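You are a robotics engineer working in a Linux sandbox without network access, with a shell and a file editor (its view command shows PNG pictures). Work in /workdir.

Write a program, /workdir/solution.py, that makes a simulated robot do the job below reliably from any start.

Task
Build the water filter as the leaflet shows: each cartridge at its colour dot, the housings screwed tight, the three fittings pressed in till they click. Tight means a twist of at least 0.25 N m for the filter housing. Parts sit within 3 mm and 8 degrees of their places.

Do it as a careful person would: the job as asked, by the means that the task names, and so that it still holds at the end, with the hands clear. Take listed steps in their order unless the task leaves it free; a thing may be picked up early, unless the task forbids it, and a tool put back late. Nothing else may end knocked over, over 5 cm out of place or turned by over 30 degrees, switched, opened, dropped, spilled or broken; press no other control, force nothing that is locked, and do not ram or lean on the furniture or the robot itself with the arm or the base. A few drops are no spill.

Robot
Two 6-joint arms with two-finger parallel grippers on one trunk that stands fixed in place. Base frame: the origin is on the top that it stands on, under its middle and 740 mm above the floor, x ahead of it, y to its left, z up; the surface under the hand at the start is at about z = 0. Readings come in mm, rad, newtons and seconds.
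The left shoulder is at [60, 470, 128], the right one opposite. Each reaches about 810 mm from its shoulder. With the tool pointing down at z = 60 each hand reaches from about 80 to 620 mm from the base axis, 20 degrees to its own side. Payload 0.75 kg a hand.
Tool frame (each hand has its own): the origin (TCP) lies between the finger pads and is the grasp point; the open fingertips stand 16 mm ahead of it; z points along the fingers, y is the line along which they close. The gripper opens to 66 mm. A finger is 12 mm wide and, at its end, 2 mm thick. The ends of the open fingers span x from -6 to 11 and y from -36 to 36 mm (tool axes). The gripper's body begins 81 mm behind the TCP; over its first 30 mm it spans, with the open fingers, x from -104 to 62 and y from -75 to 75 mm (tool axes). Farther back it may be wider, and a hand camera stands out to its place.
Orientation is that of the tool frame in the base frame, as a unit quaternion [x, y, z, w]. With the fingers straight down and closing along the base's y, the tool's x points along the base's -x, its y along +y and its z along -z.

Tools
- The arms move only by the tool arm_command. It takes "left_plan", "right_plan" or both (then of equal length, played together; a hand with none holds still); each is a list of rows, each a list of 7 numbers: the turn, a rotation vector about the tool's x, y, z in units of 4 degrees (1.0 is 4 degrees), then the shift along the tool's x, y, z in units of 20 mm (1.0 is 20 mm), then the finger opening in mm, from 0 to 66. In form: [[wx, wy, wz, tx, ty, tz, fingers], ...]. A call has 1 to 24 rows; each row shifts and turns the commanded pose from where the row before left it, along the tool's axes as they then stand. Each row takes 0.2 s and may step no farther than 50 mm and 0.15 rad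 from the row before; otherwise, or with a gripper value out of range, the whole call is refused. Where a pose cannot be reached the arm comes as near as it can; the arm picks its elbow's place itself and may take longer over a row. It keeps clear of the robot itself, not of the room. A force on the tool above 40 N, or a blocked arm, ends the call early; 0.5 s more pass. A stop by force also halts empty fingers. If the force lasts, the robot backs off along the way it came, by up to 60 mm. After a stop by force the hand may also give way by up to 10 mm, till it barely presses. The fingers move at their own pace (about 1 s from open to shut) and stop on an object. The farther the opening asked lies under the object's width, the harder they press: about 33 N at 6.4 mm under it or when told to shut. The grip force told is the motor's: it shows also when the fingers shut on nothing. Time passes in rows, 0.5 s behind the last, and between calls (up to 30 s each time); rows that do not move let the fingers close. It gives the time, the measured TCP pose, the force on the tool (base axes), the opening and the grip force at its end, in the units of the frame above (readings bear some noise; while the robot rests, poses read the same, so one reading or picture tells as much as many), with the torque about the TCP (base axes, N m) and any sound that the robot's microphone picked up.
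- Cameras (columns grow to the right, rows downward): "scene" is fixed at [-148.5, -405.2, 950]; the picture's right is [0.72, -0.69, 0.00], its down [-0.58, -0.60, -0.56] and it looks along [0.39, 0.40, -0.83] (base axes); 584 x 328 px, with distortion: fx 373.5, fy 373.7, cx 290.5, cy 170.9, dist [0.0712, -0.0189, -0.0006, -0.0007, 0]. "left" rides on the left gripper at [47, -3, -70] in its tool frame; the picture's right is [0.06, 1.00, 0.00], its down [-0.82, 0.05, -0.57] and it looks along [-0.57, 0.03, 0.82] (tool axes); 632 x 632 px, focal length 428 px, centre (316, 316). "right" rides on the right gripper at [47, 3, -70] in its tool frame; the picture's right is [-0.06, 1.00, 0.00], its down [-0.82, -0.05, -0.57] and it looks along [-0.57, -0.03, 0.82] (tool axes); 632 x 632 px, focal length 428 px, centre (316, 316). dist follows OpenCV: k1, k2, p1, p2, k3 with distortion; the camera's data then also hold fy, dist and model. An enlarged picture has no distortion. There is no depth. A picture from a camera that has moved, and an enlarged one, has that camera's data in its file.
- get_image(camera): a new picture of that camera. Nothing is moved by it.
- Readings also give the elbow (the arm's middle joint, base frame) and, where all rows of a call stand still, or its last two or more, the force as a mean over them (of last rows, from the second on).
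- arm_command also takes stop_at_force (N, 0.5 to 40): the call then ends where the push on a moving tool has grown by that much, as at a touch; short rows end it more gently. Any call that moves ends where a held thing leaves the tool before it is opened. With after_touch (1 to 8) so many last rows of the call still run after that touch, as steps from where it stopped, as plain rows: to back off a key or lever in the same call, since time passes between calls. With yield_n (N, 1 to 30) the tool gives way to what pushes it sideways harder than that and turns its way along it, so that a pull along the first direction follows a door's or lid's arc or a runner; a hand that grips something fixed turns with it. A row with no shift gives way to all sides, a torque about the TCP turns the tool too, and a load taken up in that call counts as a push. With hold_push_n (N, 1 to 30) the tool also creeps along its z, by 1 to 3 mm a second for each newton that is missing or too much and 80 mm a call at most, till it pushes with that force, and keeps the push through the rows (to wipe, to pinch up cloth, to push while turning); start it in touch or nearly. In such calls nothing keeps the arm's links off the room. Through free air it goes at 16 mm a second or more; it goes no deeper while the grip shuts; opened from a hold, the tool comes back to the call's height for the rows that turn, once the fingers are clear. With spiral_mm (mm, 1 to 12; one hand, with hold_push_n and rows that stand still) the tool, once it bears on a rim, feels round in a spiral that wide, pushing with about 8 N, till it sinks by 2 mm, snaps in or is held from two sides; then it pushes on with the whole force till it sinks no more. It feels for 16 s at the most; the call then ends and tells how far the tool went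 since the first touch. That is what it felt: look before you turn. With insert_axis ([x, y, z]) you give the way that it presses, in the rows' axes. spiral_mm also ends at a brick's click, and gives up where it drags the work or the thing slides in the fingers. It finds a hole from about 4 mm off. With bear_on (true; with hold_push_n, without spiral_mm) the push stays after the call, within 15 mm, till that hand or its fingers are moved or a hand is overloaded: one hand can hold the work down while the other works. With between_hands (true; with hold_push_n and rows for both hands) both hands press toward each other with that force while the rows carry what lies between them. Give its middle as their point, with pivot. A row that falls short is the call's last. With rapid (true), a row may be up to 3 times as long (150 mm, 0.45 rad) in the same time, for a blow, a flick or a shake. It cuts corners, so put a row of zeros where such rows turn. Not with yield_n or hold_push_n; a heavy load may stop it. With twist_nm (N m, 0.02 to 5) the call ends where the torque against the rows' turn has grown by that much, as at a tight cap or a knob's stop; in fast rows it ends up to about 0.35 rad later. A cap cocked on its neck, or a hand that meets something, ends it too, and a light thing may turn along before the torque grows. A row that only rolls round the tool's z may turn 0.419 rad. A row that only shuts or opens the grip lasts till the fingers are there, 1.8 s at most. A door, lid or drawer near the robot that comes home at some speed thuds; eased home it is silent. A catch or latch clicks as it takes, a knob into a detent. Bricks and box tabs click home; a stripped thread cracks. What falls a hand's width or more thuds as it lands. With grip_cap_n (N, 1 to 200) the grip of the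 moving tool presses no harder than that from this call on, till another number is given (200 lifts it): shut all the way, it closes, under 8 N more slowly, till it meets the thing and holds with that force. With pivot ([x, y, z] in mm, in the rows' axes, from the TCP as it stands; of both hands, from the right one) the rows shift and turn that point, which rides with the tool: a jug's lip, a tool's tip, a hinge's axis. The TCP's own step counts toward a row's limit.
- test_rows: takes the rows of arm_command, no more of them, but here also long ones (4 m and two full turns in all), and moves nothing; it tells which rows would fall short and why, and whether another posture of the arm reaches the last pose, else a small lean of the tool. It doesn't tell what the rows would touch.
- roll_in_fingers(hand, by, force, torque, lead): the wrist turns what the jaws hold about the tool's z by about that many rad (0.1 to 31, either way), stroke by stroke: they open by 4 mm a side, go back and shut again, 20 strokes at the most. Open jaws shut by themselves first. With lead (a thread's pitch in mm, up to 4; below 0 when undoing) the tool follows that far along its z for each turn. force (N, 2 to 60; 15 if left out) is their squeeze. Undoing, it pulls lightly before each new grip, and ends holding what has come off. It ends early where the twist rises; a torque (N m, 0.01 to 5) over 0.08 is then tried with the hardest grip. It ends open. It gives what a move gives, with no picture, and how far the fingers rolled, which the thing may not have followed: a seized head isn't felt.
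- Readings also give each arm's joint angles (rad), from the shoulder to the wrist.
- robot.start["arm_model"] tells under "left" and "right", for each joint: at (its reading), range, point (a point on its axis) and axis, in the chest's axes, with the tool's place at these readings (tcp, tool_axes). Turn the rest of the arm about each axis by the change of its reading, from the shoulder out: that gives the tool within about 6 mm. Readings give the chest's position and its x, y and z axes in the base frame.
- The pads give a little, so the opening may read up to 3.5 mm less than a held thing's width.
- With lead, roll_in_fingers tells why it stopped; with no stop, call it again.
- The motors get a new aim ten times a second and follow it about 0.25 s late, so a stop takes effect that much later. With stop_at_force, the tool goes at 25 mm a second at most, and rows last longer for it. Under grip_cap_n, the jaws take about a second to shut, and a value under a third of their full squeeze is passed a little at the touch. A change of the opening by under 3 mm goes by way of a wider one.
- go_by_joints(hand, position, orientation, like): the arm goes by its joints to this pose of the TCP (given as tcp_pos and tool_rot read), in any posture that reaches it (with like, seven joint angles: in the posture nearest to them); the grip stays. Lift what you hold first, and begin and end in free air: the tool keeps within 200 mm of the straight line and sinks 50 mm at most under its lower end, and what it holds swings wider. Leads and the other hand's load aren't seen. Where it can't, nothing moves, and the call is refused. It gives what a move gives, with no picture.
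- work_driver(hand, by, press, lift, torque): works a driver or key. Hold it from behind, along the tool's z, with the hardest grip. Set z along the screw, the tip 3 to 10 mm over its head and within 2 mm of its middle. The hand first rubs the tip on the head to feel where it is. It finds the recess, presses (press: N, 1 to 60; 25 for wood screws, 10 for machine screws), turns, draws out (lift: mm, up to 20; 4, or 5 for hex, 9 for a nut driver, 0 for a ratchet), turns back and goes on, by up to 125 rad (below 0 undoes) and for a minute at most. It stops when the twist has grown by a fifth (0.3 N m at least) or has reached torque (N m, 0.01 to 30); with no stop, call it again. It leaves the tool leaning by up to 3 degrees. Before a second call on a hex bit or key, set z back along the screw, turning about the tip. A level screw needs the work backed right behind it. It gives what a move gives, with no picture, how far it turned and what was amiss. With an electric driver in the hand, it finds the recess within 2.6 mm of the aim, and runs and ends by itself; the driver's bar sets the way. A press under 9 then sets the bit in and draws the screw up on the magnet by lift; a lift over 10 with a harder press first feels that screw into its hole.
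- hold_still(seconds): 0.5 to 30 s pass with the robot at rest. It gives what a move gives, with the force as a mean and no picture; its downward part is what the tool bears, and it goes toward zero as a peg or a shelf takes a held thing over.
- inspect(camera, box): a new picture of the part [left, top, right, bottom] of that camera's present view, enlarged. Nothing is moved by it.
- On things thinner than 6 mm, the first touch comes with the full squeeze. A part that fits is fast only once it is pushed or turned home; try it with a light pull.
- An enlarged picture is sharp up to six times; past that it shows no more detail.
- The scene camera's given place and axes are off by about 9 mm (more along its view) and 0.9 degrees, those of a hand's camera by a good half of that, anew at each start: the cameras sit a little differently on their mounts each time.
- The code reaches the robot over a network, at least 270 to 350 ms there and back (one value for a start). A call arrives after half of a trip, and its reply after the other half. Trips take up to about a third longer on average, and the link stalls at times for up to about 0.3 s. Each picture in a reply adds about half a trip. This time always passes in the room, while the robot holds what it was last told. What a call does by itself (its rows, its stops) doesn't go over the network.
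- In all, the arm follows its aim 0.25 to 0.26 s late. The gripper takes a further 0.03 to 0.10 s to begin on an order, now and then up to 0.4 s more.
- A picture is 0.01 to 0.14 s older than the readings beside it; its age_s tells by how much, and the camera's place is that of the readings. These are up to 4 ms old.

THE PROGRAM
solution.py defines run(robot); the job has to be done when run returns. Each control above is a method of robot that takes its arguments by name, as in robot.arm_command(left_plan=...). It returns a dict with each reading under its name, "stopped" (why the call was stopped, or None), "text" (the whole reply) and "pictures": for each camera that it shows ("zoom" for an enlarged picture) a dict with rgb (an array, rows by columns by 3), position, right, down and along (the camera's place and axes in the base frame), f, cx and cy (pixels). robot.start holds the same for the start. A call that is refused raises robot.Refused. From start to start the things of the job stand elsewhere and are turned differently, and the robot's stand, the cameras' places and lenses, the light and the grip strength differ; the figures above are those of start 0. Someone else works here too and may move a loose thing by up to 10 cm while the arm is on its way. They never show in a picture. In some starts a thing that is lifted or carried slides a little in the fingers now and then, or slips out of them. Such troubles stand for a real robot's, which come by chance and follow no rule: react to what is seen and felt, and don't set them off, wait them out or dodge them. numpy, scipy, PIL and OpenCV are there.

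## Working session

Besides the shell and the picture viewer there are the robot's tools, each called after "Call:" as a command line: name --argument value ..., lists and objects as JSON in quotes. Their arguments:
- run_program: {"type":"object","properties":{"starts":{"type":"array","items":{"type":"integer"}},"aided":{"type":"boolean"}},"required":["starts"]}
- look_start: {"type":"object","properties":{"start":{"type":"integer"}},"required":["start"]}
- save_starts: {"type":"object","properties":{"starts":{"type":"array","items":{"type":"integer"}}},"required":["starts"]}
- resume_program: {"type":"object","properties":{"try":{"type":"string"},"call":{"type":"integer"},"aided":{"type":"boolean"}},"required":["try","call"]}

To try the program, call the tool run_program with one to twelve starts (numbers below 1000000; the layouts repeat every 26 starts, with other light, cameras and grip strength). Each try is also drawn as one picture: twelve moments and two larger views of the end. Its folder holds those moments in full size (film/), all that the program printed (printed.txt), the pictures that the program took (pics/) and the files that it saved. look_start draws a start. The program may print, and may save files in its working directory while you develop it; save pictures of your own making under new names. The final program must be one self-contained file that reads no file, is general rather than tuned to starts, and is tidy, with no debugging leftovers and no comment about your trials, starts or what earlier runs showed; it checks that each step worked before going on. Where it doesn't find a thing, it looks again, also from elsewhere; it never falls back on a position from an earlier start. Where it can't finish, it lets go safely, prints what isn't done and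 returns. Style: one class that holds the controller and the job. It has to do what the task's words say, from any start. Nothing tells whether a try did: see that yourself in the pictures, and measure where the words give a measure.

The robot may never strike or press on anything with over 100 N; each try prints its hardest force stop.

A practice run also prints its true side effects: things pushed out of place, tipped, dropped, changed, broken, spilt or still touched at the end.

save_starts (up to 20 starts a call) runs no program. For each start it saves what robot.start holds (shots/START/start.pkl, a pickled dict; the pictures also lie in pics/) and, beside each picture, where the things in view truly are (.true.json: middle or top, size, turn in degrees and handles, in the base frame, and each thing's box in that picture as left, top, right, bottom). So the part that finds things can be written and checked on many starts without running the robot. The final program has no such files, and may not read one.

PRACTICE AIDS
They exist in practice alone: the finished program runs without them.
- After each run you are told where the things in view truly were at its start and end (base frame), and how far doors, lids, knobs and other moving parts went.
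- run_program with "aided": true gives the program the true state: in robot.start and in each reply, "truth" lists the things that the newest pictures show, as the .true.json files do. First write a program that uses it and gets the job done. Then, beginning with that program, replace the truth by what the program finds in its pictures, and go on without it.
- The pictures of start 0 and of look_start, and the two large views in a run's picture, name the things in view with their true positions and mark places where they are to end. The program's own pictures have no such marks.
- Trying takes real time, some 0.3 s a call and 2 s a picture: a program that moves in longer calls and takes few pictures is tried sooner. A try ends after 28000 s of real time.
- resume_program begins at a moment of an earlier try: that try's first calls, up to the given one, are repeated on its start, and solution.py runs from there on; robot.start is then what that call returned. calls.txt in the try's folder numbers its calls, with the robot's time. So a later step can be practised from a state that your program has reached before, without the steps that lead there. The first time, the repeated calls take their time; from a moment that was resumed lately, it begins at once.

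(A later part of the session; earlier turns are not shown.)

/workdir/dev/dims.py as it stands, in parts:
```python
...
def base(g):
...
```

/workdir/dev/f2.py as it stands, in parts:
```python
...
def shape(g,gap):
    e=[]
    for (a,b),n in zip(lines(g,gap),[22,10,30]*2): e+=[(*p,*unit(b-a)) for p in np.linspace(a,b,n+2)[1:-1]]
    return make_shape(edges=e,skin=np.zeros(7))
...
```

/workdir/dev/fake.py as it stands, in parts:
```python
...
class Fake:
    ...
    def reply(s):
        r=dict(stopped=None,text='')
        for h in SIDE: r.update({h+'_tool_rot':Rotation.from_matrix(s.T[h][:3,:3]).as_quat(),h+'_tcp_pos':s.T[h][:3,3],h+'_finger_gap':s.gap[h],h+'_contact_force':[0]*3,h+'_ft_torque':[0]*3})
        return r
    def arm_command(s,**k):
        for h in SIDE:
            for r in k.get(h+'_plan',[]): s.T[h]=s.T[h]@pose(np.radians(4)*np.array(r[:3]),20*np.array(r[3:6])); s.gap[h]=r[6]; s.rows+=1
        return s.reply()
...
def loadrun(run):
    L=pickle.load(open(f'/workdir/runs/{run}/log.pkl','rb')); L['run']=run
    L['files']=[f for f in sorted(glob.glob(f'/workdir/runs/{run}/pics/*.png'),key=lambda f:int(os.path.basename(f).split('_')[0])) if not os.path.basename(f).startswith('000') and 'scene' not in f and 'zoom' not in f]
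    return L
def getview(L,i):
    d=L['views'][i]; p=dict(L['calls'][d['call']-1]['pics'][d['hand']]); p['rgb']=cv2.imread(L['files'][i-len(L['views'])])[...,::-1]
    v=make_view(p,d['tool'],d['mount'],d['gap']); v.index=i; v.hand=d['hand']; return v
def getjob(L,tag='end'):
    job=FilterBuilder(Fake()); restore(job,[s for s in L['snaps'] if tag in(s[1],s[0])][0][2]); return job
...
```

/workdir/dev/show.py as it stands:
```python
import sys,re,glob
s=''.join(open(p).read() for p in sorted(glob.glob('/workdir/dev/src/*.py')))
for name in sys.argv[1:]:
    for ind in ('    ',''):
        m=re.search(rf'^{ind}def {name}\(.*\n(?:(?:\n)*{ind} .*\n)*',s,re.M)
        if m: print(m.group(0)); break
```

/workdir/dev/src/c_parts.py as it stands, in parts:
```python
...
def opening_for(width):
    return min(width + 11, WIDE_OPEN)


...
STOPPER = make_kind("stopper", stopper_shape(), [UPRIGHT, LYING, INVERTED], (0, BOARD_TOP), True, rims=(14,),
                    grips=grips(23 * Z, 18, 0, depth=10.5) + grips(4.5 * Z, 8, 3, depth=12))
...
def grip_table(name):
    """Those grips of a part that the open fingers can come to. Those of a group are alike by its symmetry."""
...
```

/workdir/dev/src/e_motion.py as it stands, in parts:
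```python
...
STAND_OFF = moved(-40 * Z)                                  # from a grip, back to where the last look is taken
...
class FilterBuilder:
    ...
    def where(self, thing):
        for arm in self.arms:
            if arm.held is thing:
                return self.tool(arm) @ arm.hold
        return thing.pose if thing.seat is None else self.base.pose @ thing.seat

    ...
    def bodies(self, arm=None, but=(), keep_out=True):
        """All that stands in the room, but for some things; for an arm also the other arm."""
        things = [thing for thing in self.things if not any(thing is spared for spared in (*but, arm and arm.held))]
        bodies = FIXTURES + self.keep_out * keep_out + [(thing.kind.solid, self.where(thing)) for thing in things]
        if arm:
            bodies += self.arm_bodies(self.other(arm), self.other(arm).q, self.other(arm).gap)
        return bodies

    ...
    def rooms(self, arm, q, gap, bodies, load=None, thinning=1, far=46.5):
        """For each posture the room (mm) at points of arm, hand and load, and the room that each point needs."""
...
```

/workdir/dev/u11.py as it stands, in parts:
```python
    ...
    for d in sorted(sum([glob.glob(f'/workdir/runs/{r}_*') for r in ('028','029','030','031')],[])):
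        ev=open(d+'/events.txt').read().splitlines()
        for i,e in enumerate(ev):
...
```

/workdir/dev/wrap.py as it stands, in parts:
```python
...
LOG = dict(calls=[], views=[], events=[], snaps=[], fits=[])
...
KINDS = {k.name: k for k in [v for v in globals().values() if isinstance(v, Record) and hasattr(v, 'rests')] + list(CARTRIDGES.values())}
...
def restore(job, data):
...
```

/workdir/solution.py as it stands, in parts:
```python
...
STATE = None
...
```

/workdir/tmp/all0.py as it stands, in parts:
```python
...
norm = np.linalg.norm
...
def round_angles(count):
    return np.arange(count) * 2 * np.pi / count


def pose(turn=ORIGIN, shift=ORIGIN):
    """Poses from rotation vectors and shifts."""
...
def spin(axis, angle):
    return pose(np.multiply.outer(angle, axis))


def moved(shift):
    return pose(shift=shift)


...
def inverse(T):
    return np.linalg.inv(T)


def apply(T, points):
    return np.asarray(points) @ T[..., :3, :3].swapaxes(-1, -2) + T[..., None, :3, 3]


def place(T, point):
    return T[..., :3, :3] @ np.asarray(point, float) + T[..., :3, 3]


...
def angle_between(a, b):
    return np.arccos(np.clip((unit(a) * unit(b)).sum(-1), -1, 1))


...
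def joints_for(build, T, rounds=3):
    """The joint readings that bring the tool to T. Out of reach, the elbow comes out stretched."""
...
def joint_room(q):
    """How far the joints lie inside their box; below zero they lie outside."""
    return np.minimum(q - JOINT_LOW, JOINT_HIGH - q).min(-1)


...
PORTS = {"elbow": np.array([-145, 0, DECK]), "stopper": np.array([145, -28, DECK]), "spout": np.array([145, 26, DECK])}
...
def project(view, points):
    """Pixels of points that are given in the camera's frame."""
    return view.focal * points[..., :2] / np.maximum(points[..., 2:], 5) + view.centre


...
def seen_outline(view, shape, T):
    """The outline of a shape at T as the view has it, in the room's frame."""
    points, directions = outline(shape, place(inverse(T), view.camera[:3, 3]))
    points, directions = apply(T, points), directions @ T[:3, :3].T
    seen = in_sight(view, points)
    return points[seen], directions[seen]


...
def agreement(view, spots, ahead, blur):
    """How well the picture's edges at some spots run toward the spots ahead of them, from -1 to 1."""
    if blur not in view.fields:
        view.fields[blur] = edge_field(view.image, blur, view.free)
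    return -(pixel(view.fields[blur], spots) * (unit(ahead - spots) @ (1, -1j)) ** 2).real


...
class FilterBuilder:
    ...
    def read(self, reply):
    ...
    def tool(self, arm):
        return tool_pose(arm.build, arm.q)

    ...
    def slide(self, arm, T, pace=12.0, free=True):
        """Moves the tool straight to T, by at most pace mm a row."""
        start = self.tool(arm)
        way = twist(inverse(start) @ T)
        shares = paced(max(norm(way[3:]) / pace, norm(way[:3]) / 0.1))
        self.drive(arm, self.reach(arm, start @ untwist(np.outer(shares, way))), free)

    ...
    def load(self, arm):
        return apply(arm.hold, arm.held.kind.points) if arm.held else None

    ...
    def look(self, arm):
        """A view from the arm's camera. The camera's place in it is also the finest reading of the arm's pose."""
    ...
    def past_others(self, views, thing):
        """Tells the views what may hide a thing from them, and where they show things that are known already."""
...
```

```bash
cd /workdir/dev; sed -n 10,40p wrap.py; cat > u6.py <<'E'
from fake import *
import re,collections
for run,rng in(('032_start66',range(657,670)),('028_start38',range(671,698)),('031_start55',range(783,812))):
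    L=loadrun(run); print(run,[(i+1,c['r'].get('heard')) for i,c in enumerate(L['calls']) if c['name']=='get_image' and 'heard' in c['r']])
    for i in rng:
        c=L['calls'][i-1]; r=c['r']
        z=[t['centre'][2] for t in r.get('truth') or [] if 'stopper' in t['name']]
        if c['name']!='get_image' or i==665: print(i,c['name'][:3],r.get('heard'),z,r.get('left_contact_force',[0]*3)[2],r.get('right_contact_force',[0]*3)[2],r.get('left_finger_gap'),r.get('right_finger_gap'),list(r) if i==665 else '',end=' | ')
    print()
E
python u6.py
```

```text
def keep(views, kind, guess, fit):
    by = [f.name for f in traceback.extract_stack()[-5:-2]]
    if 'discover' in by: return
    LOG['fits'].append(dict(views=[getattr(v, 'index', -1) for v in views], kind=kind.name, guess=guess, pose=fit.pose, merit=fit.merit, by=by, call=len(LOG['calls'])))
    m = place(fit.pose, kind.shape.middle); tr = getattr(JOB[0].robot, 'truth', None) if JOB else None
    tr = [np.array(t['centre']) - m for t in tr or [] if t['name'].endswith(kind.name.split()[-1])]
    say(f"fit#{len(LOG['fits']) - 1}", kind.name, f'm{fit.merit:.2f} t{fit.match:.2f} q{fit.quality:.2f} n{fit.count}', (m - place(guess, kind.shape.middle)).round(1), 'true-' + str(min(tr, key=norm).round(1)) if tr else '')
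class Tap:
    def __init__(s, robot): s._r = robot; s.start = robot.start; s.Refused = robot.Refused; s.truth = None
    def __getattr__(s, name):
        def f(**k):
            t = time.time(); r = getattr(s._r, name)(**k)
            if r.get('truth'): s.truth = r['truth']
            extra = ' | '.join(l for l in r['text'].split('\n') if not l.startswith(('left_', 'right_', 'chest', 'left joints', 'right joints', 'clock')))
            LOG['calls'].append(dict(name=name, args={a: (len(b) if 'plan' in a else b) for a, b in k.items()}, dt=time.time() - t, extra=extra,
                r={a: b for a, b in r.items() if a not in ('pictures', 'text')}, aim={a.name: a.aim for a in JOB[0].arms}, bias={a.name: a.bias.copy() for a in JOB[0].arms},
                pics={c: {a: b for a, b in p.items() if a != 'rgb'} for c, p in r.get('pictures', {}).items()}))
            if name != 'get_image' and extra.strip(' |'): say('  robot:', extra[:400])
            return r
        return f
_look = FilterBuilder.look
def look(self, arm):
    v = _look(self, arm); v.index = len(LOG['views'])
    LOG['views'].append(dict(call=len(LOG['calls']), hand=arm.name, q=arm.q, tool=self.tool(arm), mount=arm.build.mount, gap=arm.gap, reading=arm.reading,
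        by=[f.name for f in traceback.extract_stack()[-6:-1]]))
    return v
FilterBuilder.look = look
KINDS = {k.name: k for k in [v for v in globals().values() if isinstance(v, Record) and hasattr(v, 'rests')] + list(CARTRIDGES.values())}
class Pk(pickle.Pickler):
    def persistent_id(s, o): return 'NOWHERE' if o is NOWHERE else o.name if isinstance(o, Record) and hasattr(o, 'rests') else None
class Un(pickle.Unpickler):
032_start66 []
658 arm None [46.0] 0.3 0.8 28.5 16.0  | 660 arm None [45.0] 0.6 3.7 28.5 16.0  | 662 arm None [46.0] 0.8 -0.1 28.5 16.0  | 664 arm None [45.0] 0.0 4.7 28.5 16.0  | 665 get None [45.0] 0 0 None None ['stopped', 'taken', 'truth'] | 666 arm pop [45.0] -0.4 8.0 28.5 16.0  | 668 arm None [44.0] -0.5 -0.8 28.5 29.1  | 669 arm None [44.0] 1.2 -1.4 28.5 29.1  | 
028_start38 []
672 arm None [45.0] 4.5 0.4 16.3 28.6  | 674 arm None [45.0] 15.1 -0.3 16.3 28.6  | 676 arm None [44.0] 17.6 0.3 16.4 28.6  | 678 arm None [44.0] 28.4 -0.2 16.4 28.6  | 680 arm None [44.0] -1.6 -1.1 28.9 28.6  | 681 arm None [44.0] -1.7 -0.3 28.9 28.6  | 682 arm None [44.0] 0.4 -0.6 28.9 28.6  | 684 arm None [44.0] -0.9 -0.5 28.9 28.6  | 686 arm None [44.0] -0.9 0.1 28.9 28.6  | 688 arm None [44.0] 0.8 -0.1 28.9 28.6  | 690 arm None [44.0] -1.0 0.7 28.9 28.6  | 691 arm None [44.0] -0.3 0.1 28.9 28.6  | 693 arm None [44.0] 0.9 0.4 28.9 28.6  | 694 arm None [44.0] 0.0 -0.6 28.9 28.6  | 695 arm None [44.0] -0.1 -0.3 16.5 28.6  | 696 arm pop [88.0] 0.1 0.3 16.5 28.6  | 697 arm None [78.0] -0.3 -0.4 16.5 28.6  | 
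031_start55 []
784 arm None [47.0] 0.5 8.1 28.5 16.7  | 786 arm None [47.0] -0.4 14.0 28.5 16.7  | 788 arm None [47.0] -0.3 1.3 28.5 16.7  | 790 arm None [47.0] 0.1 12.2 28.5 16.7  | 792 arm None [47.0] 0.5 22.2 28.5 16.8  | 794 arm None [46.0] 0.5 -0.6 28.5 29.7  | 795 arm None [46.0] -0.2 0.1 28.5 29.7  | 796 arm None [46.0] -0.4 -0.6 28.5 29.7  | 798 arm None [46.0] 0.0 0.1 28.5 29.7  | 800 arm None [46.0] 0.1 -0.4 28.5 29.7  | 802 arm None [46.0] 0.2 0.0 28.5 29.7  | 804 arm None [46.0] -0.1 -0.7 28.5 29.7  | 805 arm None [46.0] 0.5 -0.8 28.5 29.7  | 807 arm None [46.0] -0.7 0.0 28.5 29.7  | 808 arm None [46.0] -0.4 -0.8 28.5 29.7  | 809 arm None [46.0] -0.4 0.4 28.5 16.3  | 810 arm None [90.0] 0.2 -0.9 28.5 16.3  | 811 arm None [79.0] -0.7 -0.2 28.5 16.3  | 
```

```bash
cd /workdir/dev; cat > u7.py <<'E'
from fake import *
import re,collections
out=collections.defaultdict(list); pops=[]
for d in sorted(glob.glob('/workdir/runs/03[012]_*')+glob.glob('/workdir/runs/029_*')):
    run=os.path.basename(d)
    try: L=pickle.load(open(d+'/log.pkl','rb'))
    except Exception as e: continue
    ev=open(d+'/events.txt').read().splitlines(); kind=None; pick=False
    for e in ev:
        if 'SNAP before' in e: kind=e.split('before ')[1]
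        if '] pick ' in e: pick=e.split()[2]
        if ' gap ' in e and pick:
            n=int(e[1:e.index(']')]); c=L['calls'][n]
            if kind in('elbow','stopper','spout') and c['name']=='arm_command':
                f=c['r'][pick+'_contact_force'][2]; dz=c['r'][pick+'_tcp_pos'][2]-L['calls'][n-1]['r'][pick+'_tcp_pos'][2]
                out[kind].append(f)
                if c['r'].get('heard') or f<-3:
                    b=[[t['centre'] for t in L['calls'][k]['r'].get('truth') or [] if 'water' in t['name']] for k in(n-1,n)]
                    pops.append((run,kind,c['r'].get('heard'),f,round(dz),b))
            pick=False
for k,v in out.items(): print(k,len(v),np.percentile(v,[0,2,10,50,90,100]).round(1))
for p in pops: print(p)
E
python u7.py; python show.py drive slide leads eased settle
```

```text
elbow 48 [-7.  -1.7 -1.2 -0.6  0.3  1.2]
stopper 61 [-6.5 -1.9 -1.4 -0.7  0.3  0.8]
spout 45 [-2.1 -2.1 -1.7 -1.  -0.5  0.1]
('029_start39', 'elbow', 'pop', 0.2, 43, [[[265.0, -58.0, 26.0]], [[266.0, -60.0, 26.0]]])
('030_start51', 'spout', 'pop', -1.2, 42, [[[423.0, 7.0, 26.0], [627.0, 25.0, 133.0]], [[422.0, 7.0, 26.0], [627.0, 25.0, 133.0]]])
('032_start65', 'elbow', 'pop', -1.4, 45, [[[265.0, -59.0, 26.0]], [[265.0, -59.0, 26.0]]])
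('032_start66', 'stopper', None, -6.5, 21, [[[273.0, 30.0, 26.0], [618.0, 10.0, 133.0]], [[271.0, 29.0, 38.0], [618.0, 10.0, 133.0]]])
('032_start68', 'elbow', 'pop', -7.0, 29, [[[338.0, 41.0, 26.0], [625.0, -5.0, 133.0]], [[339.0, 45.0, 40.0], [625.0, -5.0, 133.0]]])
('032_start69', 'spout', 'pop', -0.6, 42, [[[371.0, 14.0, 26.0], [618.0, 10.0, 133.0]], [[371.0, 14.0, 26.0], [618.0, 10.0, 133.0]]])
    def drive(self, arm, path, free=True, fine=False):
        """Moves the joints along a path and eases them. Free moves teach bias and play; fine ones end with a look."""
        aims, end, heading = self.leads(arm, path)
        stopped = self.send(arm, [*aims, aims[-1], aims[-1], self.eased(arm, end)])
        if stopped:
            raise Setback(f"the {arm.name} arm {stopped}")
        if fine:
            self.look(arm)
        if free:
            miss = np.clip(end - arm.q, -0.012, 0.012)
            arm.bias = np.clip(arm.bias + 0.55 * miss, -0.03, 0.03)
            arm.play = np.clip(arm.play + 0.2 * miss * heading, 0.5 * PLAY, 1.7 * PLAY)

    def slide(self, arm, T, pace=12.0, free=True):
        """Moves the tool straight to T, by at most pace mm a row."""
        start = self.tool(arm)
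        way = twist(inverse(start) @ T)
        shares = paced(max(norm(way[3:]) / pace, norm(way[:3]) / 0.1))
        self.drive(arm, self.reach(arm, start @ untwist(np.outer(shares, way))), free)

    def leads(self, arm, path):
        """The aims that lead the joints along a path, each ahead by its play; their end, and their last headings."""
        path = np.array([arm.q, *path])
        away = abs(path - arm.q) > LEAST_STEP
        anchor, heading, aims = arm.q, np.sign(path[away.argmax(0), range(6)] - arm.q), []
        for q, offset in zip(path, self.eased(arm, path) - path):
            going = abs(q - anchor) > LEAST_STEP
            anchor, heading = np.where(going, q, anchor), np.where(going, np.sign(q - anchor), heading)
            aims.append(anchor + heading * arm.play + offset)
        return aims, anchor, heading

    def eased(self, arm, q):
        """The aim at which the joints, standing at q, push neither way."""
        return q + arm.bias - sag(arm.drawn, q)

    def settle(self, arm, T, point=10 * Z, within=2.0):
        """Brings the tool to T, correcting till the given point of it is within so many mm of its place."""
        for _ in range(4):
            miss = inverse(T) @ self.tool(arm)
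            if norm(place(miss, point) - point) < within and norm(twist(miss)[:3]) < 0.012:
                return
            self.slide(arm, T)
```

```bash
cd /workdir/dev; cat build.py m6.py; sed -n 41,70p wrap.py; W=130 ./ev 032_68 ' base \[|fit#|gap |hold' | sed 's/array//g' | awk '/before stopper/{f=1} f' | head -16
```

```text
#!/usr/bin/env python3
"""build.py final | build.py MAINFILE [run tag]: writes solution.py"""
import sys,glob,re,pickle,base64,zlib
src=''.join(open(f).read() for f in sorted(glob.glob('/workdir/dev/src/*.py')))
if sys.argv[1]=='final':
    src=''.join(l for l in src.splitlines(True) if not re.match(r'\s*(say|snap|keep)\(',l))
else:
    src+=open('/workdir/dev/wrap.py').read()
    if len(sys.argv)>2:
        S=[s for s in pickle.load(open(sys.argv[2] if '.pkl' in sys.argv[2] else f'/workdir/runs/{sys.argv[2]}/log.pkl','rb'))['snaps'] if s[1]==sys.argv[3] or str(s[0])==sys.argv[3]][0]
        src+=f"import base64, zlib\nSTATE = zlib.decompress(base64.b64decode({base64.b64encode(zlib.compress(S[2]))!r}))\n"; print('resume at call',S[0])
    else: src+="STATE = None\n"
    src+=open('/workdir/dev/'+sys.argv[1]).read()
open('/workdir/solution.py','w').write(src); compile(src,'solution.py','exec'); print(len(src.splitlines()),'lines')
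def verdict(job):
    """true end state, in the base's frame (aided runs)"""
    job.robot.get_image(camera='scene'); tr=job.robot.truth
    if not tr: return
    yaw=lambda t:t['yaw']
    b=[t for t in tr if t['name']=='water filter base'][0]; B=inverse(pose(np.radians(yaw(b))*Z,np.multiply(b['centre'],(1,1,0))))
    say('END',[(t['name'].split()[0][:3]+t['name'].split()[-1][:3],*place(B,t['centre']).round().astype(int).tolist(),int(yaw(t)-yaw(b))%360) for t in tr if 'yaw' in t and not any(w in t['name'] for w in('base','board','leaflet'))])
def main(job):
    if STATE: FilterBuilder.prepare=lambda s:0; restore(job,STATE); job.read(job.robot.start); [job.look(a) for a in job.arms]
    job.build(); verdict(job)
    def persistent_load(s, n): return NOWHERE if n == 'NOWHERE' else KINDS[n]
def snap(job, tag):
    import io
    d = {k: v for k, v in vars(job).items() if k not in ('robot', 'left', 'right', 'heard')}
    d['arms'] = [Record(**{k: v for k, v in vars(a).items() if k not in ('view', 'picture')}) for a in job.arms]
    b = io.BytesIO(); Pk(b).dump(d); LOG['snaps'].append((len(LOG['calls']), tag, b.getvalue())); say('SNAP', tag)
def restore(job, data):
    import io
    fresh = job.left; vars(job).update(Un(io.BytesIO(data)).load()); job.left, job.right = job.arms
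    for t in job.things:
        vars(t).setdefault('handled', False); t.not_at = []; vars(t).setdefault('vain_grips', [])
        if t.pose[2, 3] < -1000: t.pose = NOWHERE
    for a in job.arms:
        a.view = None
        for k, v in vars(fresh).items(): vars(a).setdefault(k, v)
def run(robot):
    t0, c0 = time.time(), time.process_time(); job = FilterBuilder(Tap(robot)); JOB.append(job)
    try: main(job)
    except Exception: say(traceback.format_exc()); print(traceback.format_exc().splitlines()[-1][-150:])
    finally:
        snap(job, 'end')
        print(f"calls {len(LOG['calls'])} pics {len(LOG['views'])} real {time.time() - t0:.0f} cpu {time.process_time() - c0:.0f}")
        pickle.dump(LOG, open('log.pkl', 'wb')); open('events.txt', 'w').write('\n'.join(LOG['events']) + '\n')
[902] SNAP before stopper
[907] grips [21 131] [0, 0] [21 131] 60.00
[907] pick right 18 cost 0.00 60.00 lean 0.01 [0. 0. 45.]
[914] at grip [-0.21 0.12 -0.06 0. 0.94 -0.08]
[921] SETBACK there is no way to bring the stopper to its place
[921] SNAP setback
[929] grips [80 55] [0, 0] [80 55] 60.11
[929] pick right 18 cost 0.11 60.11 lean 0.15 [0. 0. 45.]
[936] at grip [-0.05 0.06 -0.04 0.63 0. 0.05]
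[943] SETBACK there is no way to bring the stopper to its place
[943] SNAP setback
[950] grips [26 120] [0, 0] [26 120] 60.09
[950] pick right 18 cost 0.09 60.09 lean 0.11 [0. 0. 45.]
[957] at grip [0.33 -0.18 -0.03 -0.23 -0.72 -1.77]
[964] SETBACK there is no way to bring the stopper to its place
[964] SNAP setback
```

```bash
cd /workdir/dev; python - <<'E'
import pickle
from fake import *
L=loadrun('032_start66'); c=L['calls'][687]
open('m8.py','w').write(f'''
def main(job):
    restore(job,STATE); job.read(job.robot.start); arm=job.right
    arm.aim=np.array({c['aim']['right'].tolist()}); arm.bias=np.array({c['bias']['right'].tolist()}); arm.opening=0; arm.aim_known=True
    job.look(arm); start=job.tool(arm); axis=job.base.pose@moved(PORTS['stopper'])
    def go(T,pace,tag):
        n=len(LOG['calls']); job.slide(arm,T,pace,free=False); heard=[c['r'].get('heard') for c in LOG['calls'][n:]]
        job.look(arm); tr={{t['name']:t for t in job.robot.truth}}
        print(tag,heard,arm.force,tr['water filter base']['centre'],tr['water filter base'].get('yaw'),tr.get('drain stopper',{{}}).get('centre'))
        return heard
    about=lambda R:axis@R@inverse(axis)@start
    def again():
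        go(moved(16*Z)@start,8,' up'); go(moved(-7*Z)@start,3,' down'); job.slide(arm,start,3,free=False)
    for a in(0.15,-0.15,0): go(about(spin(Z,a)),12,f'twist {{a}}')
    again()
    for a in(0.08,-0.08,0): go(about(spin(Y,a)),12,f'rock {{a}}')
    again()
    for h,p in((20,20),(45,8),(45,20),(30,30),(45,20)):
        go(moved(h*Z)@start,p,f'lift {{h}} {{p}}'); job.slide(arm,moved(16*Z)@start,5,free=False); go(moved(-7*Z)@start,3,' down'); job.slide(arm,start,3,free=False)
''')
E
python build.py m8.py 032_start66 674; sed -n '686,690p' ../runs/032_start66/calls.txt | cut -c1-150; python show.py paced
```

```text
resume at call 674
2058 lines
686 1828.7 s arm_command
687 1831.6 s arm_command
688 1833.4 s arm_command
689 1836.8 s arm_command
690 1838.9 s arm_command
def paced(rows):
    """The shares of a way that are done after each row, with a soft start and end; at full pace it takes rows."""
    count = int(rows + min(2 * np.sqrt(rows), 2)) + 1
    speed = np.minimum(np.minimum(np.arange(count), np.arange(count)[::-1]) + 1, 3)
    return np.cumsum(speed) / speed.sum()
```

Call:
resume_program --try "032_start66" --call 688 --aided true

```text
start 66: the program ran to its end; ended at 1928 s after 53 calls; force stops 0; side effects: filter plug is still touched; picture: runs/033_start66/film.png
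truly, at the start (base frame, mm): water filter base middle [273.0, 28.0, 26.0], turned 6.0 degrees; housing seal middle [236.0, 274.0, 31.0], turned -89.0 degrees; orange filter cartridge middle [297.0, 473.0, 50.0], turned -166.0 degrees; housing seal middle [321.0, 275.0, 31.0], turned -89.0 degrees; black filter cartridge middle [374.0, 473.0, 50.0], turned -111.0 degrees; housing seal middle [406.0, 276.0, 31.0], turned -89.0 degrees; green filter cartridge middle [235.0, 387.0, 55.0], turned -89.0 degrees; filter housing middle [266.0, -312.0, 80.0], turned -117.0 degrees; filter housing middle [311.0, -218.0, 80.0], turned 178.0 degrees; filter housing middle [416.0, -289.0, 80.0], turned 165.0 degrees; inlet elbow middle [481.0, -462.0, 8.0], turned -30.0 degrees; filter spout middle [263.0, -552.0, 9.0], turned -90.0 degrees; drain stopper middle [179.0, -230.0, 16.0], turned -91.0 degrees; housing board middle [364.0, -290.0, 10.0], turned -92.0 degrees; cartridge board middle [321.0, 328.0, 14.0], turned -89.0 degrees; water filter leaflet middle [618.0, 10.0, 133.0], turned -90.0 degrees
truly, at the end (base frame, mm): water filter base middle [275.0, 28.0, 26.0], turned 6.0 degrees; housing seal middle [190.0, 20.0, 31.0], turned 97.0 degrees; orange filter cartridge middle [191.0, 19.0, 78.0], turned -70.0 degrees; housing seal middle [276.0, 28.0, 31.0], turned 96.0 degrees; black filter cartridge middle [275.0, 28.0, 78.0], turned 167.0 degrees; housing seal middle [360.0, 37.0, 31.0], turned 96.0 degrees; green filter cartridge middle [359.0, 38.0, 78.0], turned -142.0 degrees; filter housing middle [275.0, 28.0, 93.0], turned -117.0 degrees; filter housing middle [191.0, 20.0, 93.0], turned 162.0 degrees; filter housing middle [360.0, 37.0, 93.0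], turned -150.0 degrees; inlet elbow middle [132.0, 5.0, 49.0], turned 8.0 degrees; filter spout middle [263.0, -552.0, 9.0], turned -90.0 degrees; drain stopper middle [422.0, 15.0, 44.0], turned 33.0 degrees; water filter leaflet middle [618.0, 10.0, 133.0], turned -90.0 degrees; housing board middle [364.0, -290.0, 10.0], turned -92.0 degrees; cartridge board middle [321.0, 328.0, 14.0], turned -89.0 degrees
twist 0.15 [None] [-5.1 -3.1 -0.2] [273.0, 29.0, 26.0] 6.0 [420.0, 16.0, 44.0]
twist -0.15 [None] [-3.9 -5.1  1.6] [273.0, 29.0, 26.0] 6.0 [420.0, 16.0, 44.0]
twist 0 [None] [-5.2 -4.  -0.4] [273.0, 29.0, 26.0] 6.0 [420.0, 16.0, 44.0]
 up [None] [ 0.  -0.2 -6.2] [273.0, 29.0, 29.0] 6.0 [419.0, 16.0, 49.0]
 down [None] [-5.4 -7.7  7.6] [274.0, 29.0, 26.0] 6.0 [421.0, 16.0, 44.0]
rock 0.08 [None] [-4.8 -5.4 -0.2] [274.0, 29.0, 26.0] 6.0 [421.0, 16.0, 44.0]
rock -0.08 [None] [ 1.2 -0.8  2.7] [274.0, 29.0, 26.0] 6.0 [421.0, 17.0, 44.0]
rock 0 [None] [-3.4 -1.3 -3. ] [274.0, 29.0, 26.0] 6.0 [421.0, 16.0, 44.0]
 up [None] [ 1.1  1.5 -4.4] [273.0, 28.0, 29.0] 6.0 [420.0, 15.0, 50.0]
 down [None] [-1.8 -5.4  8.7] [274.0, 28.0, 26.0] 6.0 [421.0, 15.0, 44.0]
lift 20 20 [None] [-0.2  1.2 -6.4] [273.0, 28.0, 28.0] 5.0 [420.0, 13.0, 48.0]
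 down [None] [-1.4 -6.6  8.4] [275.0, 28.0, 26.0] 6.0 [422.0, 15.0, 44.0]
lift 45 8 [None] [ 0.3  1.  -7.7] [272.0, 28.0, 37.0] 5.0 [418.0, 14.0, 64.0]
 down [None] [-5.9 -8.   5.6] [275.0, 28.0, 26.0] 6.0 [422.0, 15.0, 44.0]
lift 45 20 [None] [ 1.9  1.8 -6.4] [273.0, 28.0, 36.0] 5.0 [418.0, 14.0, 64.0]
 down [None] [-6.2 -7.   5.8] [275.0, 28.0, 26.0] 6.0 [422.0, 15.0, 44.0]
lift 30 30 [None] [ 1.1  0.6 -7.1] [274.0, 28.0, 31.0] 5.0 [421.0, 14.0, 53.0]
 down [None] [-3.3 -7.   9.9] [275.0, 28.0, 26.0] 6.0 [422.0, 15.0, 44.0]
lift 45 20 [None] [ 1.8  2.8 -8.5] [273.0, 28.0, 36.0] 5.0 [419.0, 14.0, 63.0]
 down [None] [-5.8 -7.9  8. ] [275.0, 28.0, 26.0] 6.0 [422.0, 15.0, 44.0]
calls 53 pics 21 real 200 cpu 1
```

```bash
cd /workdir/dev; python - <<'E'
from fake import *
L=pickle.load(open('/workdir/runs/033_start66/log.pkl','rb'))
print([(i+1,[t['yaw'] for t in c['r']['truth'] if 'stopper' in t['name']],c['r']['right_ft_torque']) for i,c in enumerate(L['calls'][:12]) if c['name']=='arm_command'])
for run,a,b in(('032_start68',762,822),('032_start65',720,738),('029_start39',722,742)):
    L=pickle.load(open(f'/workdir/runs/{run}/log.pkl','rb')); last=None; print(run)
    for i in range(a,b):
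        c=L['calls'][i-1]; tr={t['name']:t for t in c['r'].get('truth') or []}
        if 'inlet elbow' not in tr or 'water filter base' not in tr: continue
        e,bb=tr['inlet elbow'],tr['water filter base']; s=(e['centre'][2],e.get('yaw'),bb['centre'],bb.get('yaw'))
        if s!=last or c['r'].get('heard'): print('  ',i,c['r'].get('heard') or '',s,c['r'].get('left_finger_gap'),c['r'].get('right_finger_gap'))
        last=s
E
for r in 032_68 032_65 029_39; do W=120 ./ev $r | awk '/in elbow/{f=1} f' | grep -E "examined|SETBACK|offset" | head -6; done
```

```text
[(2, [30.0], [0.01, 0.13, 0.02]), (4, [14.0], [-0.07, 0.11, 0.11]), (6, [22.0], [0.02, 0.05, -0.02]), (8, [22.0], [-0.01, -0.2, -0.01]), (10, [22.0], [-0.09, 0.12, 0.11]), (12, [22.0], [-0.01, 0.04, -0.02])]
032_start68
   762  (70.0, 45.0, [338.0, 41.0, 26.0], 38.0) 16.1 20.5
   764  (65.0, 44.0, [338.0, 41.0, 26.0], 38.0) 16.1 20.5
   766  (57.0, 44.0, [338.0, 41.0, 26.0], 38.0) 16.2 20.5
   768 snap (49.0, 45.0, [338.0, 41.0, 26.0], 38.0) 16.5 20.5
   810 pop (77.0, 44.0, [339.0, 45.0, 40.0], 37.0) 19.0 29.0
   811  (77.0, 43.0, [338.0, 42.0, 26.0], 38.0) 16.6 29.0
   813  (71.0, 44.0, [338.0, 42.0, 26.0], 38.0) 16.6 29.0
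   814  (67.0, 44.0, [338.0, 42.0, 26.0], 38.0) 16.6 29.0
   816  (71.0, 44.0, [338.0, 42.0, 26.0], 38.0) 16.6 29.0
   817  (66.0, 44.0, [338.0, 42.0, 26.0], 38.0) 16.6 29.0
   819  (72.0, 44.0, [338.0, 42.0, 26.0], 38.0) 16.6 29.0
   820  (67.0, 44.0, [338.0, 42.0, 26.0], 38.0) 16.6 29.0
032_start65
   720  (66.0, -20.0, [265.0, -59.0, 26.0], -11.0) 16.5 24.3
   722  (56.0, -20.0, [265.0, -59.0, 26.0], -11.0) 16.5 24.3
   724 snap (49.0, -20.0, [265.0, -59.0, 26.0], -11.0) 16.5 24.3
029_start39
   722  (66.0, -3.0, [265.0, -57.0, 26.0], -12.0) 16.6 24.5
   723  (67.0, -3.0, [265.0, -57.0, 26.0], -12.0) None None
   724  (68.0, -3.0, [265.0, -57.0, 26.0], -12.0) 16.6 24.5
   726  (58.0, -3.0, [265.0, -57.0, 26.0], -12.0) 16.6 24.5
   728 snap (49.0, -3.0, [265.0, -58.0, 26.0], -12.0) 16.6 24.5
[769] offset [-0.08 -0.07 0.69] tilt [-0.01 -0.21 0.21]
[777] examined elbow [-0.14 -0.31 5.9 0.22 0.33 -0.2] 0.79 0.59
[781] examined elbow [0.22 -0.3 6.15 0.45 0.67 -0.64] 0.74 0.56
[781] SETBACK the elbow does not sit right
[790] SETBACK the elbow is not where it was
[812] offset [-5.43 3.29 34.4] tilt [10.87 12.51 0.37]
[725] offset [0.02 -0.56 0.49] tilt [0.89 0.13 -0.19]
[733] examined elbow [-0.69 1.27 -7.73 -0.84 -0.33 0.45] 0.67 0.59
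[737] examined elbow [2.31 0.31 -9.08 -1. 1.58 0.14] 0.60 0.49
[737] SETBACK the elbow does not sit right
[746] SETBACK the elbow is not where it was
[770] offset (True, None) [0.11 -2.34 32.61] tilt [-2.47 -0.62 0.1]
[729] offset UNSEEN [0.37 2.64 -0.21] tilt [-0.25 -0.2 1.55]
[737] examined elbow [0.15 -1.14 7.96 1.11 -0.35 -0.03] 0.72 0.47
[741] examined elbow [0.09 -0.44 8.66 0.21 -0.34 0.24] 0.61 0.40
[741] SETBACK the elbow does not sit right
[749] SETBACK the elbow is not where it was
[768] offset UNSEEN [0.89 -1.74 34.12] tilt [-1.27 1.7 -0.14]
```

```bash
cd /workdir/dev; cp -r src src_032; cat > u8.py <<'E'
from fake import *
import collections
def side(views,shape,T,blur):
    s=[]
    for view in views:
        p,d=seen_outline(view,shape,T); k=norm(apply(inverse(T),p)[:,:2],axis=1)>14; p,d=p[k],d[k]
        spots=project(view,apply(inverse(view.camera),np.array([p,p+d]))); s+=list(agreement(view,*spots,blur))
    return sum(s)/max(len(s),20),len(s)
rows=[]
for d in sorted(glob.glob('/workdir/runs/03[12]_*')):
    run=os.path.basename(d); L=loadrun(run); last={}
    for k,f in enumerate(L['fits']):
        by=[b for b in('confirm','examine','pick_up') if b in f['by']]
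        if f['kind'] in('elbow','spout') and by and f['merit']>0.3: last[tuple(f['views']),f['kind']]=(k,f,by[0])
    for k,f,by in last.values():
        views=[getview(L,i) for i in f['views']]; kind=KINDS[f['kind']]
        S=[s for s in L['snaps'] if s[0]>=f['call']][0]; job=getjob(L,S[0]); thing=[t for t in job.things if t.kind is kind][0]
        views=job.past_others(views,thing)
        a,n=side(views,kind.shape,f['pose'],1.2); b,_=side(views,kind.shape,f['pose'],3.0)
        o=[side(views,kind.shape,f['pose']@spin(Z,y),3.0)[0] for y in round_angles(24)[2:-1]]
        rows.append((run,k,f['kind'],by,f['merit'],n,a,b,max(o)))
pickle.dump(rows,open('/workdir/tmp/u8.pkl','wb'))
for kind in('elbow','spout'):
  for by in('confirm','pick_up','examine'):
    R=[r for r in rows if r[2:4]==(kind,by)]; A=np.array([r[5:] for r in R])
    print(kind,by,len(R),'n',np.percentile(A[:,0],[0,10,50]),'s1.2',np.percentile(A[:,1],[0,10,50]).round(2),'s3',np.percentile(A[:,2],[0,10,50]).round(2),'other',np.percentile(A[:,3],[50,90,100]).round(2))
    print('    ',[(r[0][2:].replace('_start','_'),r[1],r[5],round(r[6],2),round(r[7],2),round(r[8],2)) for r in R if r[7]<0.35 or r[8]>r[7]-0.05])
E
time python u8.py | sed 's/np.float64//g'
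```

```text
elbow confirm 35 n [19.  30.8 40. ] s1.2 [0.51 0.57 0.69] s3 [0.49 0.55 0.61] other [0.35 0.45 0.52]
     []
elbow pick_up 29 n [ 0.  0. 17.] s1.2 [0.   0.   0.61] s3 [0.   0.   0.57] other [0.42 0.6  0.62]
     [('1_53', 263, 17, 0.61, 0.53, 0.54), ('1_55', 271, 0, 0.0, 0.0, 0.2), ('1_59', 282, 3, 0.12, 0.12, 0.15), ('1_62', 290, 24, 0.72, 0.63, 0.58), ('2_54', 297, 0, 0.0, 0.0, 0.09), ('2_57', 280, 24, 0.58, 0.57, 0.52), ('2_60', 287, 0, 0.0, 0.0, 0.19), ('2_65', 313, 17, 0.62, 0.58, 0.62), ('2_65', 359, 0, 0.0, 0.0, 0.21), ('2_68', 306, 2, 0.08, 0.08, 0.14), ('2_69', 319, 17, 0.61, 0.56, 0.6), ('2_73', 270, 2, 0.09, 0.08, 0.24), ('2_74', 285, 3, 0.13, 0.13, 0.25), ('2_75', 293, 17, 0.59, 0.54, 0.6)]
elbow examine 31 n [26. 31. 40.] s1.2 [0.55 0.62 0.84] s3 [0.46 0.57 0.71] other [0.19 0.27 0.32]
     []
spout confirm 32 n [ 2.  26.6 91. ] s1.2 [0.   0.08 0.77] s3 [-0.01  0.11  0.74] other [0.47 0.66 0.69]
     [('1_70', 238, 65, 0.8, 0.74, 0.69), ('2_60', 317, 2, 0.03, -0.01, 0.6), ('2_60', 326, 5, 0.05, 0.07, 0.49), ('2_60', 335, 8, 0.02, 0.09, 0.59), ('2_60', 381, 23, 0.0, 0.0, 0.66), ('2_69', 267, 106, 0.4, 0.3, 0.41), ('2_69', 363, 115, 0.65, 0.67, 0.65), ('2_74', 135, 64, 0.75, 0.65, 0.66)]
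spout pick_up 25 n [0. 0. 5.] s1.2 [-0.08  0.    0.02] s3 [-0.09  0.    0.02] other [0.41 0.74 0.93]
     [('1_55', 354, 5, 0.24, 0.22, 0.36), ('1_56', 301, 0, 0.0, 0.0, 0.0), ('1_61', 291, 0, 0.0, 0.0, 0.0), ('1_62', 337, 0, 0.0, 0.0, 0.0), ('1_67', 312, 0, 0.0, 0.0, 0.0), ('2_54', 341, 0, 0.0, 0.0, 0.0), ('2_57', 340, 0, 0.0, 0.0, 0.0), ('2_60', 336, 2, 0.02, 0.02, 0.62), ('2_60', 382, 31, -0.08, -0.09, 0.93), ('2_65', 404, 0, 0.0, 0.0, 0.0), ('2_69', 364, 0, 0.0, 0.0, 0.0), ('2_69', 404, 11, 0.41, 0.37, 0.54), ('2_72', 333, 0, 0.0, 0.0, 0.0), ('2_73', 314, 0, 0.0, 0.0, 0.0), ('2_74', 355, 0, 0.0, 0.0, 0.0)]
spout examine 27 n [46.  60.2 88. ] s1.2 [-0.05  0.63  0.73] s3 [-0.07  0.51  0.64] other [0.25 0.4  0.47]
     [('2_57', 361, 95, 0.6, 0.34, 0.23), ('2_60', 413, 47, -0.05, -0.07, 0.31)]
real	0m34.910s
user	0m34.211s
sys	0m0.796s
```

```bash
cd /workdir/dev; grep -n "^[A-Z_]* = \|^[A-Z_, ]* = " src/e_motion.py src/c_parts.py | cut -c1-150; python show.py where bodies rooms leeway load; cat > u9.py <<'E'
from fake import *
L=loadrun('032_start68'); job=getjob(L,921); thing=[t for t in job.things if t.kind is STOPPER][0]; seat=moved(PORTS['stopper'])
print((job.base.pose@seat)[:3,3], job.base.pose[:3,2], job.walls)
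for t in job.things: print(t.kind.name[:6],place(job.where(t),t.kind.shape.middle).round(),end='; ')
table=grip_table('stopper')
for arm in job.arms:
    tools=job.base.pose@seat@table.tools; k=np.flatnonzero((table.widths==18)&(tools[:,2,2]<0.2)); tools=tools[k]
    ways=[tools,tools@moved(-14*Z),tools@STAND_OFF,moved(34*Z)@tools]; q=joints_for(arm.build,np.array(ways),2)
    inside=joint_room(q).min(0); com=[]
    for qq in q:
        room,need=job.rooms(arm,qq,opening_for(18),job.bodies(but=[thing]),far=26.0); com.append((room/need).min(1))
    com=np.array(com); o=np.argsort(-np.where(inside>0,com.min(0),-9))[:4]
    print('\n',arm.name,(inside>0).sum(),len(k)); 
    for i in o: print(np.degrees(angle_between(tools[i,:3,2],-Z)).round(),inside[i].round(2),com[:,i].round(2),np.ptp(q[:,i],axis=0).max().round(2),table.blind_costs[k[i]])
    o=np.argsort(-np.where(com.min(0)>1,inside,-9))[:4]
    for i in o: print(' c',np.degrees(angle_between(tools[i,:3,2],-Z)).round(),joint_room(q[:,i]).round(2),com[:,i].round(2),q[0,i].round(2))
E
python u9.py
```

```text
src/e_motion.py:4:JOINT_REACH = np.array([500, 500, 400, 200, 250, 150])      # mm by which a rad of each joint counts as travel
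src/e_motion.py:5:LEAST_STEP = np.array([0.5, 0.5, 0.6, 1.5, 1.2, 5]) * 1e-3  # smaller corrections are lost in a joint's friction
src/e_motion.py:6:WRIST = np.array([0, 0, 0, 1, 1, 0])
src/e_motion.py:7:LEAST_MERIT = 0.3
src/e_motion.py:8:ATTEMPTS = 8
src/e_motion.py:9:PASSING_COST = 10
src/e_motion.py:10:TIGHT, PROOF_TURN = 0.38, 0.2                               # a tight housing gives this torque (N m) within this turn
src/e_motion.py:11:STAND_OFF = moved(-40 * Z)                                  # from a grip, back to where the last look is taken
src/e_motion.py:12:NOWHERE = moved(-2000 * Z)                                  # the pose of a thing that has not been found
src/e_motion.py:85:        T = tool_pose(arm.drawn, aim)
src/c_parts.py:3:WIDE_OPEN = 66.0
src/c_parts.py:4:PAD_MIDDLE = 2.8    # the tool's x at the middle of the fingertips
src/c_parts.py:5:FINGER_CORNERS = np.array(box((-1.6, 8.3), (0, 2), (16,)) + box((-15.5, 16), (3.5, 19), (-20,))
src/c_parts.py:7:FINGER_EDGES = np.array([[(15.3, 17.8, -20), (8.3, 2, 16)], [(8.3, 0, 16), (-1.55, 0, 16)],
src/c_parts.py:9:PALM = join(block(box((-24, 24), (-75, 75), (-99, -73))), block(box((-112, 20), (-22, 22), (-135, -92))),
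src/c_parts.py:11:TRUNK = join(lathe([(-20, 48), (70, 48), (80, 40), (500, 40)]),
src/c_parts.py:13:FIXTURES = [(TRUNK, np.eye(4))] + [
src/c_parts.py:15:ROOM_LOW, ROOM_HIGH = np.array([-300, -800, 0]), np.array([680, 575, 750.0])    # till the walls have been seen
src/c_parts.py:16:TABLE_MIDDLE = 290 * X
src/c_parts.py:17:UPPER_ARM = np.array(box((-13, 85), (-50, 50), (312,)) + box((-13,), (-50, 50), (120, 220)), float)
src/c_parts.py:18:UNSURVEYED = [(block(box((-200, 800), (-800, 800), (0, 180)), pitch=500), np.eye(4)),
src/c_parts.py:58:DECK, BOARD_TOP, BAR_TOP = 28.0, 20.0, 28.0    # heights of the base, the boards for the parts, the bars under the seals
src/c_parts.py:59:NECKS = [np.array([x, 0, DECK]) for x in (-85.0, 0.0, 85.0)]
src/c_parts.py:60:DOT = np.array([0, -38.0, 0])
src/c_parts.py:61:PORTS = {"elbow": np.array([-145, 0, DECK]), "stopper": np.array([145, -28, DECK]), "spout": np.array([145, 26, DECK])}
src/c_parts.py:62:COLOURS = ("orange", "black", "green")
src/c_parts.py:63:UPRIGHT, LYING, INVERTED = spin(Y, np.radians([0, 90, 180]))
src/c_parts.py:64:SPINS = round_angles(24)
src/c_parts.py:65:THREAD_TOP, SEAL_TOP = 14.0, 5.0    # heights of a housing over the deck: set on, and screwed down
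src/c_parts.py:66:LEAD = 3 / (2 * np.pi)              # of the thread, in mm per rad
src/c_parts.py:170:BASE = make_kind("base", base_shape(), solid=join(
src/c_parts.py:173:BOARD = make_kind("board", block(box((-134, 134), (-114, 114), (0, 19.5)), "board", [rectangle(134, 114, 19.5)]),
src/c_parts.py:175:BAR = make_kind("bar", block(box((-14, 14), (-40, 40), (BOARD_TOP, BAR_TOP))))
src/c_parts.py:176:LEAFLET = make_kind("leaflet", leaflet_shape())
src/c_parts.py:177:SEAL = make_kind("seal", seal_shape(), [UPRIGHT], (BAR_TOP, BOARD_TOP, 0), True, [UPRIGHT, pose(np.pi * X, 5 * Z)],
src/c_parts.py:180:CARTRIDGES = {tint: make_kind(tint + " cartridge", cartridge_shape(tint), [UPRIGHT, LYING], (2, BOARD_TOP), True,
src/c_parts.py:183:HOUSING = make_kind("housing", housing_shape(), [UPRIGHT, LYING, INVERTED], (BOARD_TOP, 0), True,
src/c_parts.py:186:ELBOW = make_kind("elbow", elbow_shape(), [LYING, inverse(LYING), UPRIGHT, INVERTED], (0, BOARD_TOP), rims=(14,),
src/c_parts.py:189:STOPPER = make_kind("stopper", stopper_shape(), [UPRIGHT, LYING, INVERTED], (0, BOARD_TOP), True, rims=(14,),
src/c_parts.py:191:SPOUT = make_kind("spout", spout_shape(), [spin(Y, 1.635), spin(Y, -1.635), UPRIGHT], (0, 12), rims=(14,),
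src/c_parts.py:226:PARTS = {kind.name: kind for kind in (SEAL, *CARTRIDGES.values(), HOUSING, ELBOW, STOPPER, SPOUT)}
    def where(self, thing):
        for arm in self.arms:
            if arm.held is thing:
                return self.tool(arm) @ arm.hold
        return thing.pose if thing.seat is None else self.base.pose @ thing.seat

    def bodies(self, arm=None, but=(), keep_out=True):
        """All that stands in the room, but for some things; for an arm also the other arm."""
        things = [thing for thing in self.things if not any(thing is spared for spared in (*but, arm and arm.held))]
        bodies = FIXTURES + self.keep_out * keep_out + [(thing.kind.solid, self.where(thing)) for thing in things]
        if arm:
            bodies += self.arm_bodies(self.other(arm), self.other(arm).q, self.other(arm).gap)
        return bodies

    def rooms(self, arm, q, gap, bodies, load=None, thinning=1, far=46.5):
        """For each posture the room (mm) at points of arm, hand and load, and the room that each point needs."""
        frames = chain(arm.build, np.atleast_2d(q))
        hand = hand_shape(round(gap)).skin[::thinning, :3]
        points, (upper, fore, wrist) = apply(frames[-1], hand), limbs(frames)
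        parts = [(self.free_room(points, bodies, far), hand_margin(hand)),
                 (limb_distance(points[:, ::2], *upper), 8), (3 * limb_distance(points[:, ::2], *fore), 1),
                 (self.free_room(apply(frames[1], UPPER_ARM), (), far), 6)]
        for start, end, radius in (fore, wrist):
            core = start + (end - start) * np.linspace(0, 1, 9)[:, None]
            parts.append((self.free_room(core, bodies, radius + far) - radius, 6))
        if load is not None:
            parts.append((self.free_room(apply(frames[-1], load), bodies, far), 1))
        return (np.hstack([room for room, _ in parts]),
                np.hstack([np.broadcast_to(need, room.shape[1]) for room, need in parts]))

    def leeway(self, *args):
        """For each posture the least room (mm, up to 40) that there is to spare."""
        return np.subtract(*self.rooms(*args)).min(1)

    def load(self, arm):
        return apply(arm.hold, arm.held.kind.points) if arm.held else None

[472.71 110.93  28.19] [ 0. -0.  1.] [748. 608. 750.]
base [342.  43.  26.]; leafle [575.   4. 134.]; board [371. 330.  11.]; board [ 373. -309.   11.]; housin [408.  95.  93.]; housin [342.  43.  93.]; housin [275. -10.  93.]; orange [275. -10.  78.]; black  [342.  43.  78.]; green  [408.  95.  78.]; seal [408.  96.  31.]; seal [275. -10.  31.]; seal [342.  43.  31.]; elbow [234. -54.  49.]; spout [ 399. -485.    9.]; stoppe [132.  39.  16.]; bar [455. 277.  24.]; bar [371. 275.  24.]; bar [284. 276.  24.]; 
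 left 164 312
60.0 0.25 [ 0.28  0.18  2.05 -0.02] 0.18 0.0
75.0 0.22 [ 0.1   0.18  0.76 -0.04] 0.12 0.0
0.0 0.35 [-0.14 -0.03  0.21 -0.04] 0.12 2.0816326530612246
0.0 0.43 [-0.08 -0.19  0.13 -0.12] 0.12 1.5918367346938775
 c 90.0 [0.08 0.06 0.04 0.15] [ -6.56  -7.64 -16.14  -6.02] [ 1.12  1.09  1.05 -1.49  1.75  2.08]
 c 90.0 [-0.24 -0.34 -0.33 -0.14] [ -7.45  -6.89 -15.5   -7.58] [ 1.09  1.41  0.39 -1.5   2.    1.75]
 c 90.0 [-0.33 -0.33 -0.32 -0.28] [-6.34 -6.15 -8.03 -5.76] [ 1.04  1.5   0.19 -1.51  2.22  1.65]
 c 90.0 [-0.32 -0.32 -0.34 -0.31] [-64.19 -68.67 -76.09 -68.45] [ 0.98  1.49  0.19 -1.47  2.42  1.67]

 right 37 312
75.0 0.21 [-0.7  -0.7  -0.52 -0.47] 0.21 0.0
90.0 0.11 [-1.56 -1.56 -1.57 -0.51] 0.2 0.0
60.0 0.23 [-1.68 -0.57 -0.33 -1.68] 0.23 1.346938775510204
60.0 0.23 [-1.82 -0.79 -0.3  -1.82] 0.23 0.0
 c 90.0 [0.19 0.22 0.23 0.26] [ -6.56  -7.64 -16.13  -6.15] [ 1.04  0.98  1.28 -2.53  0.8   2.66]
 c 90.0 [-0.17 -0.17 -0.17 -0.17] [-7.46 -6.96 -7.65 -7.58] [ 0.94  0.95  1.35 -3.07  0.75  3.07]
 c 90.0 [0.16 0.13 0.1  0.2 ] [-3.81 -2.28 -1.57 -3.82] [ 0.83  0.97  1.3   2.66  0.78 -2.79]
 c 90.0 [0.11 0.15 0.2  0.19] [-1.56 -1.56 -1.57 -0.51] [ 0.74  1.06  1.11  2.19  0.9  -2.41]
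```

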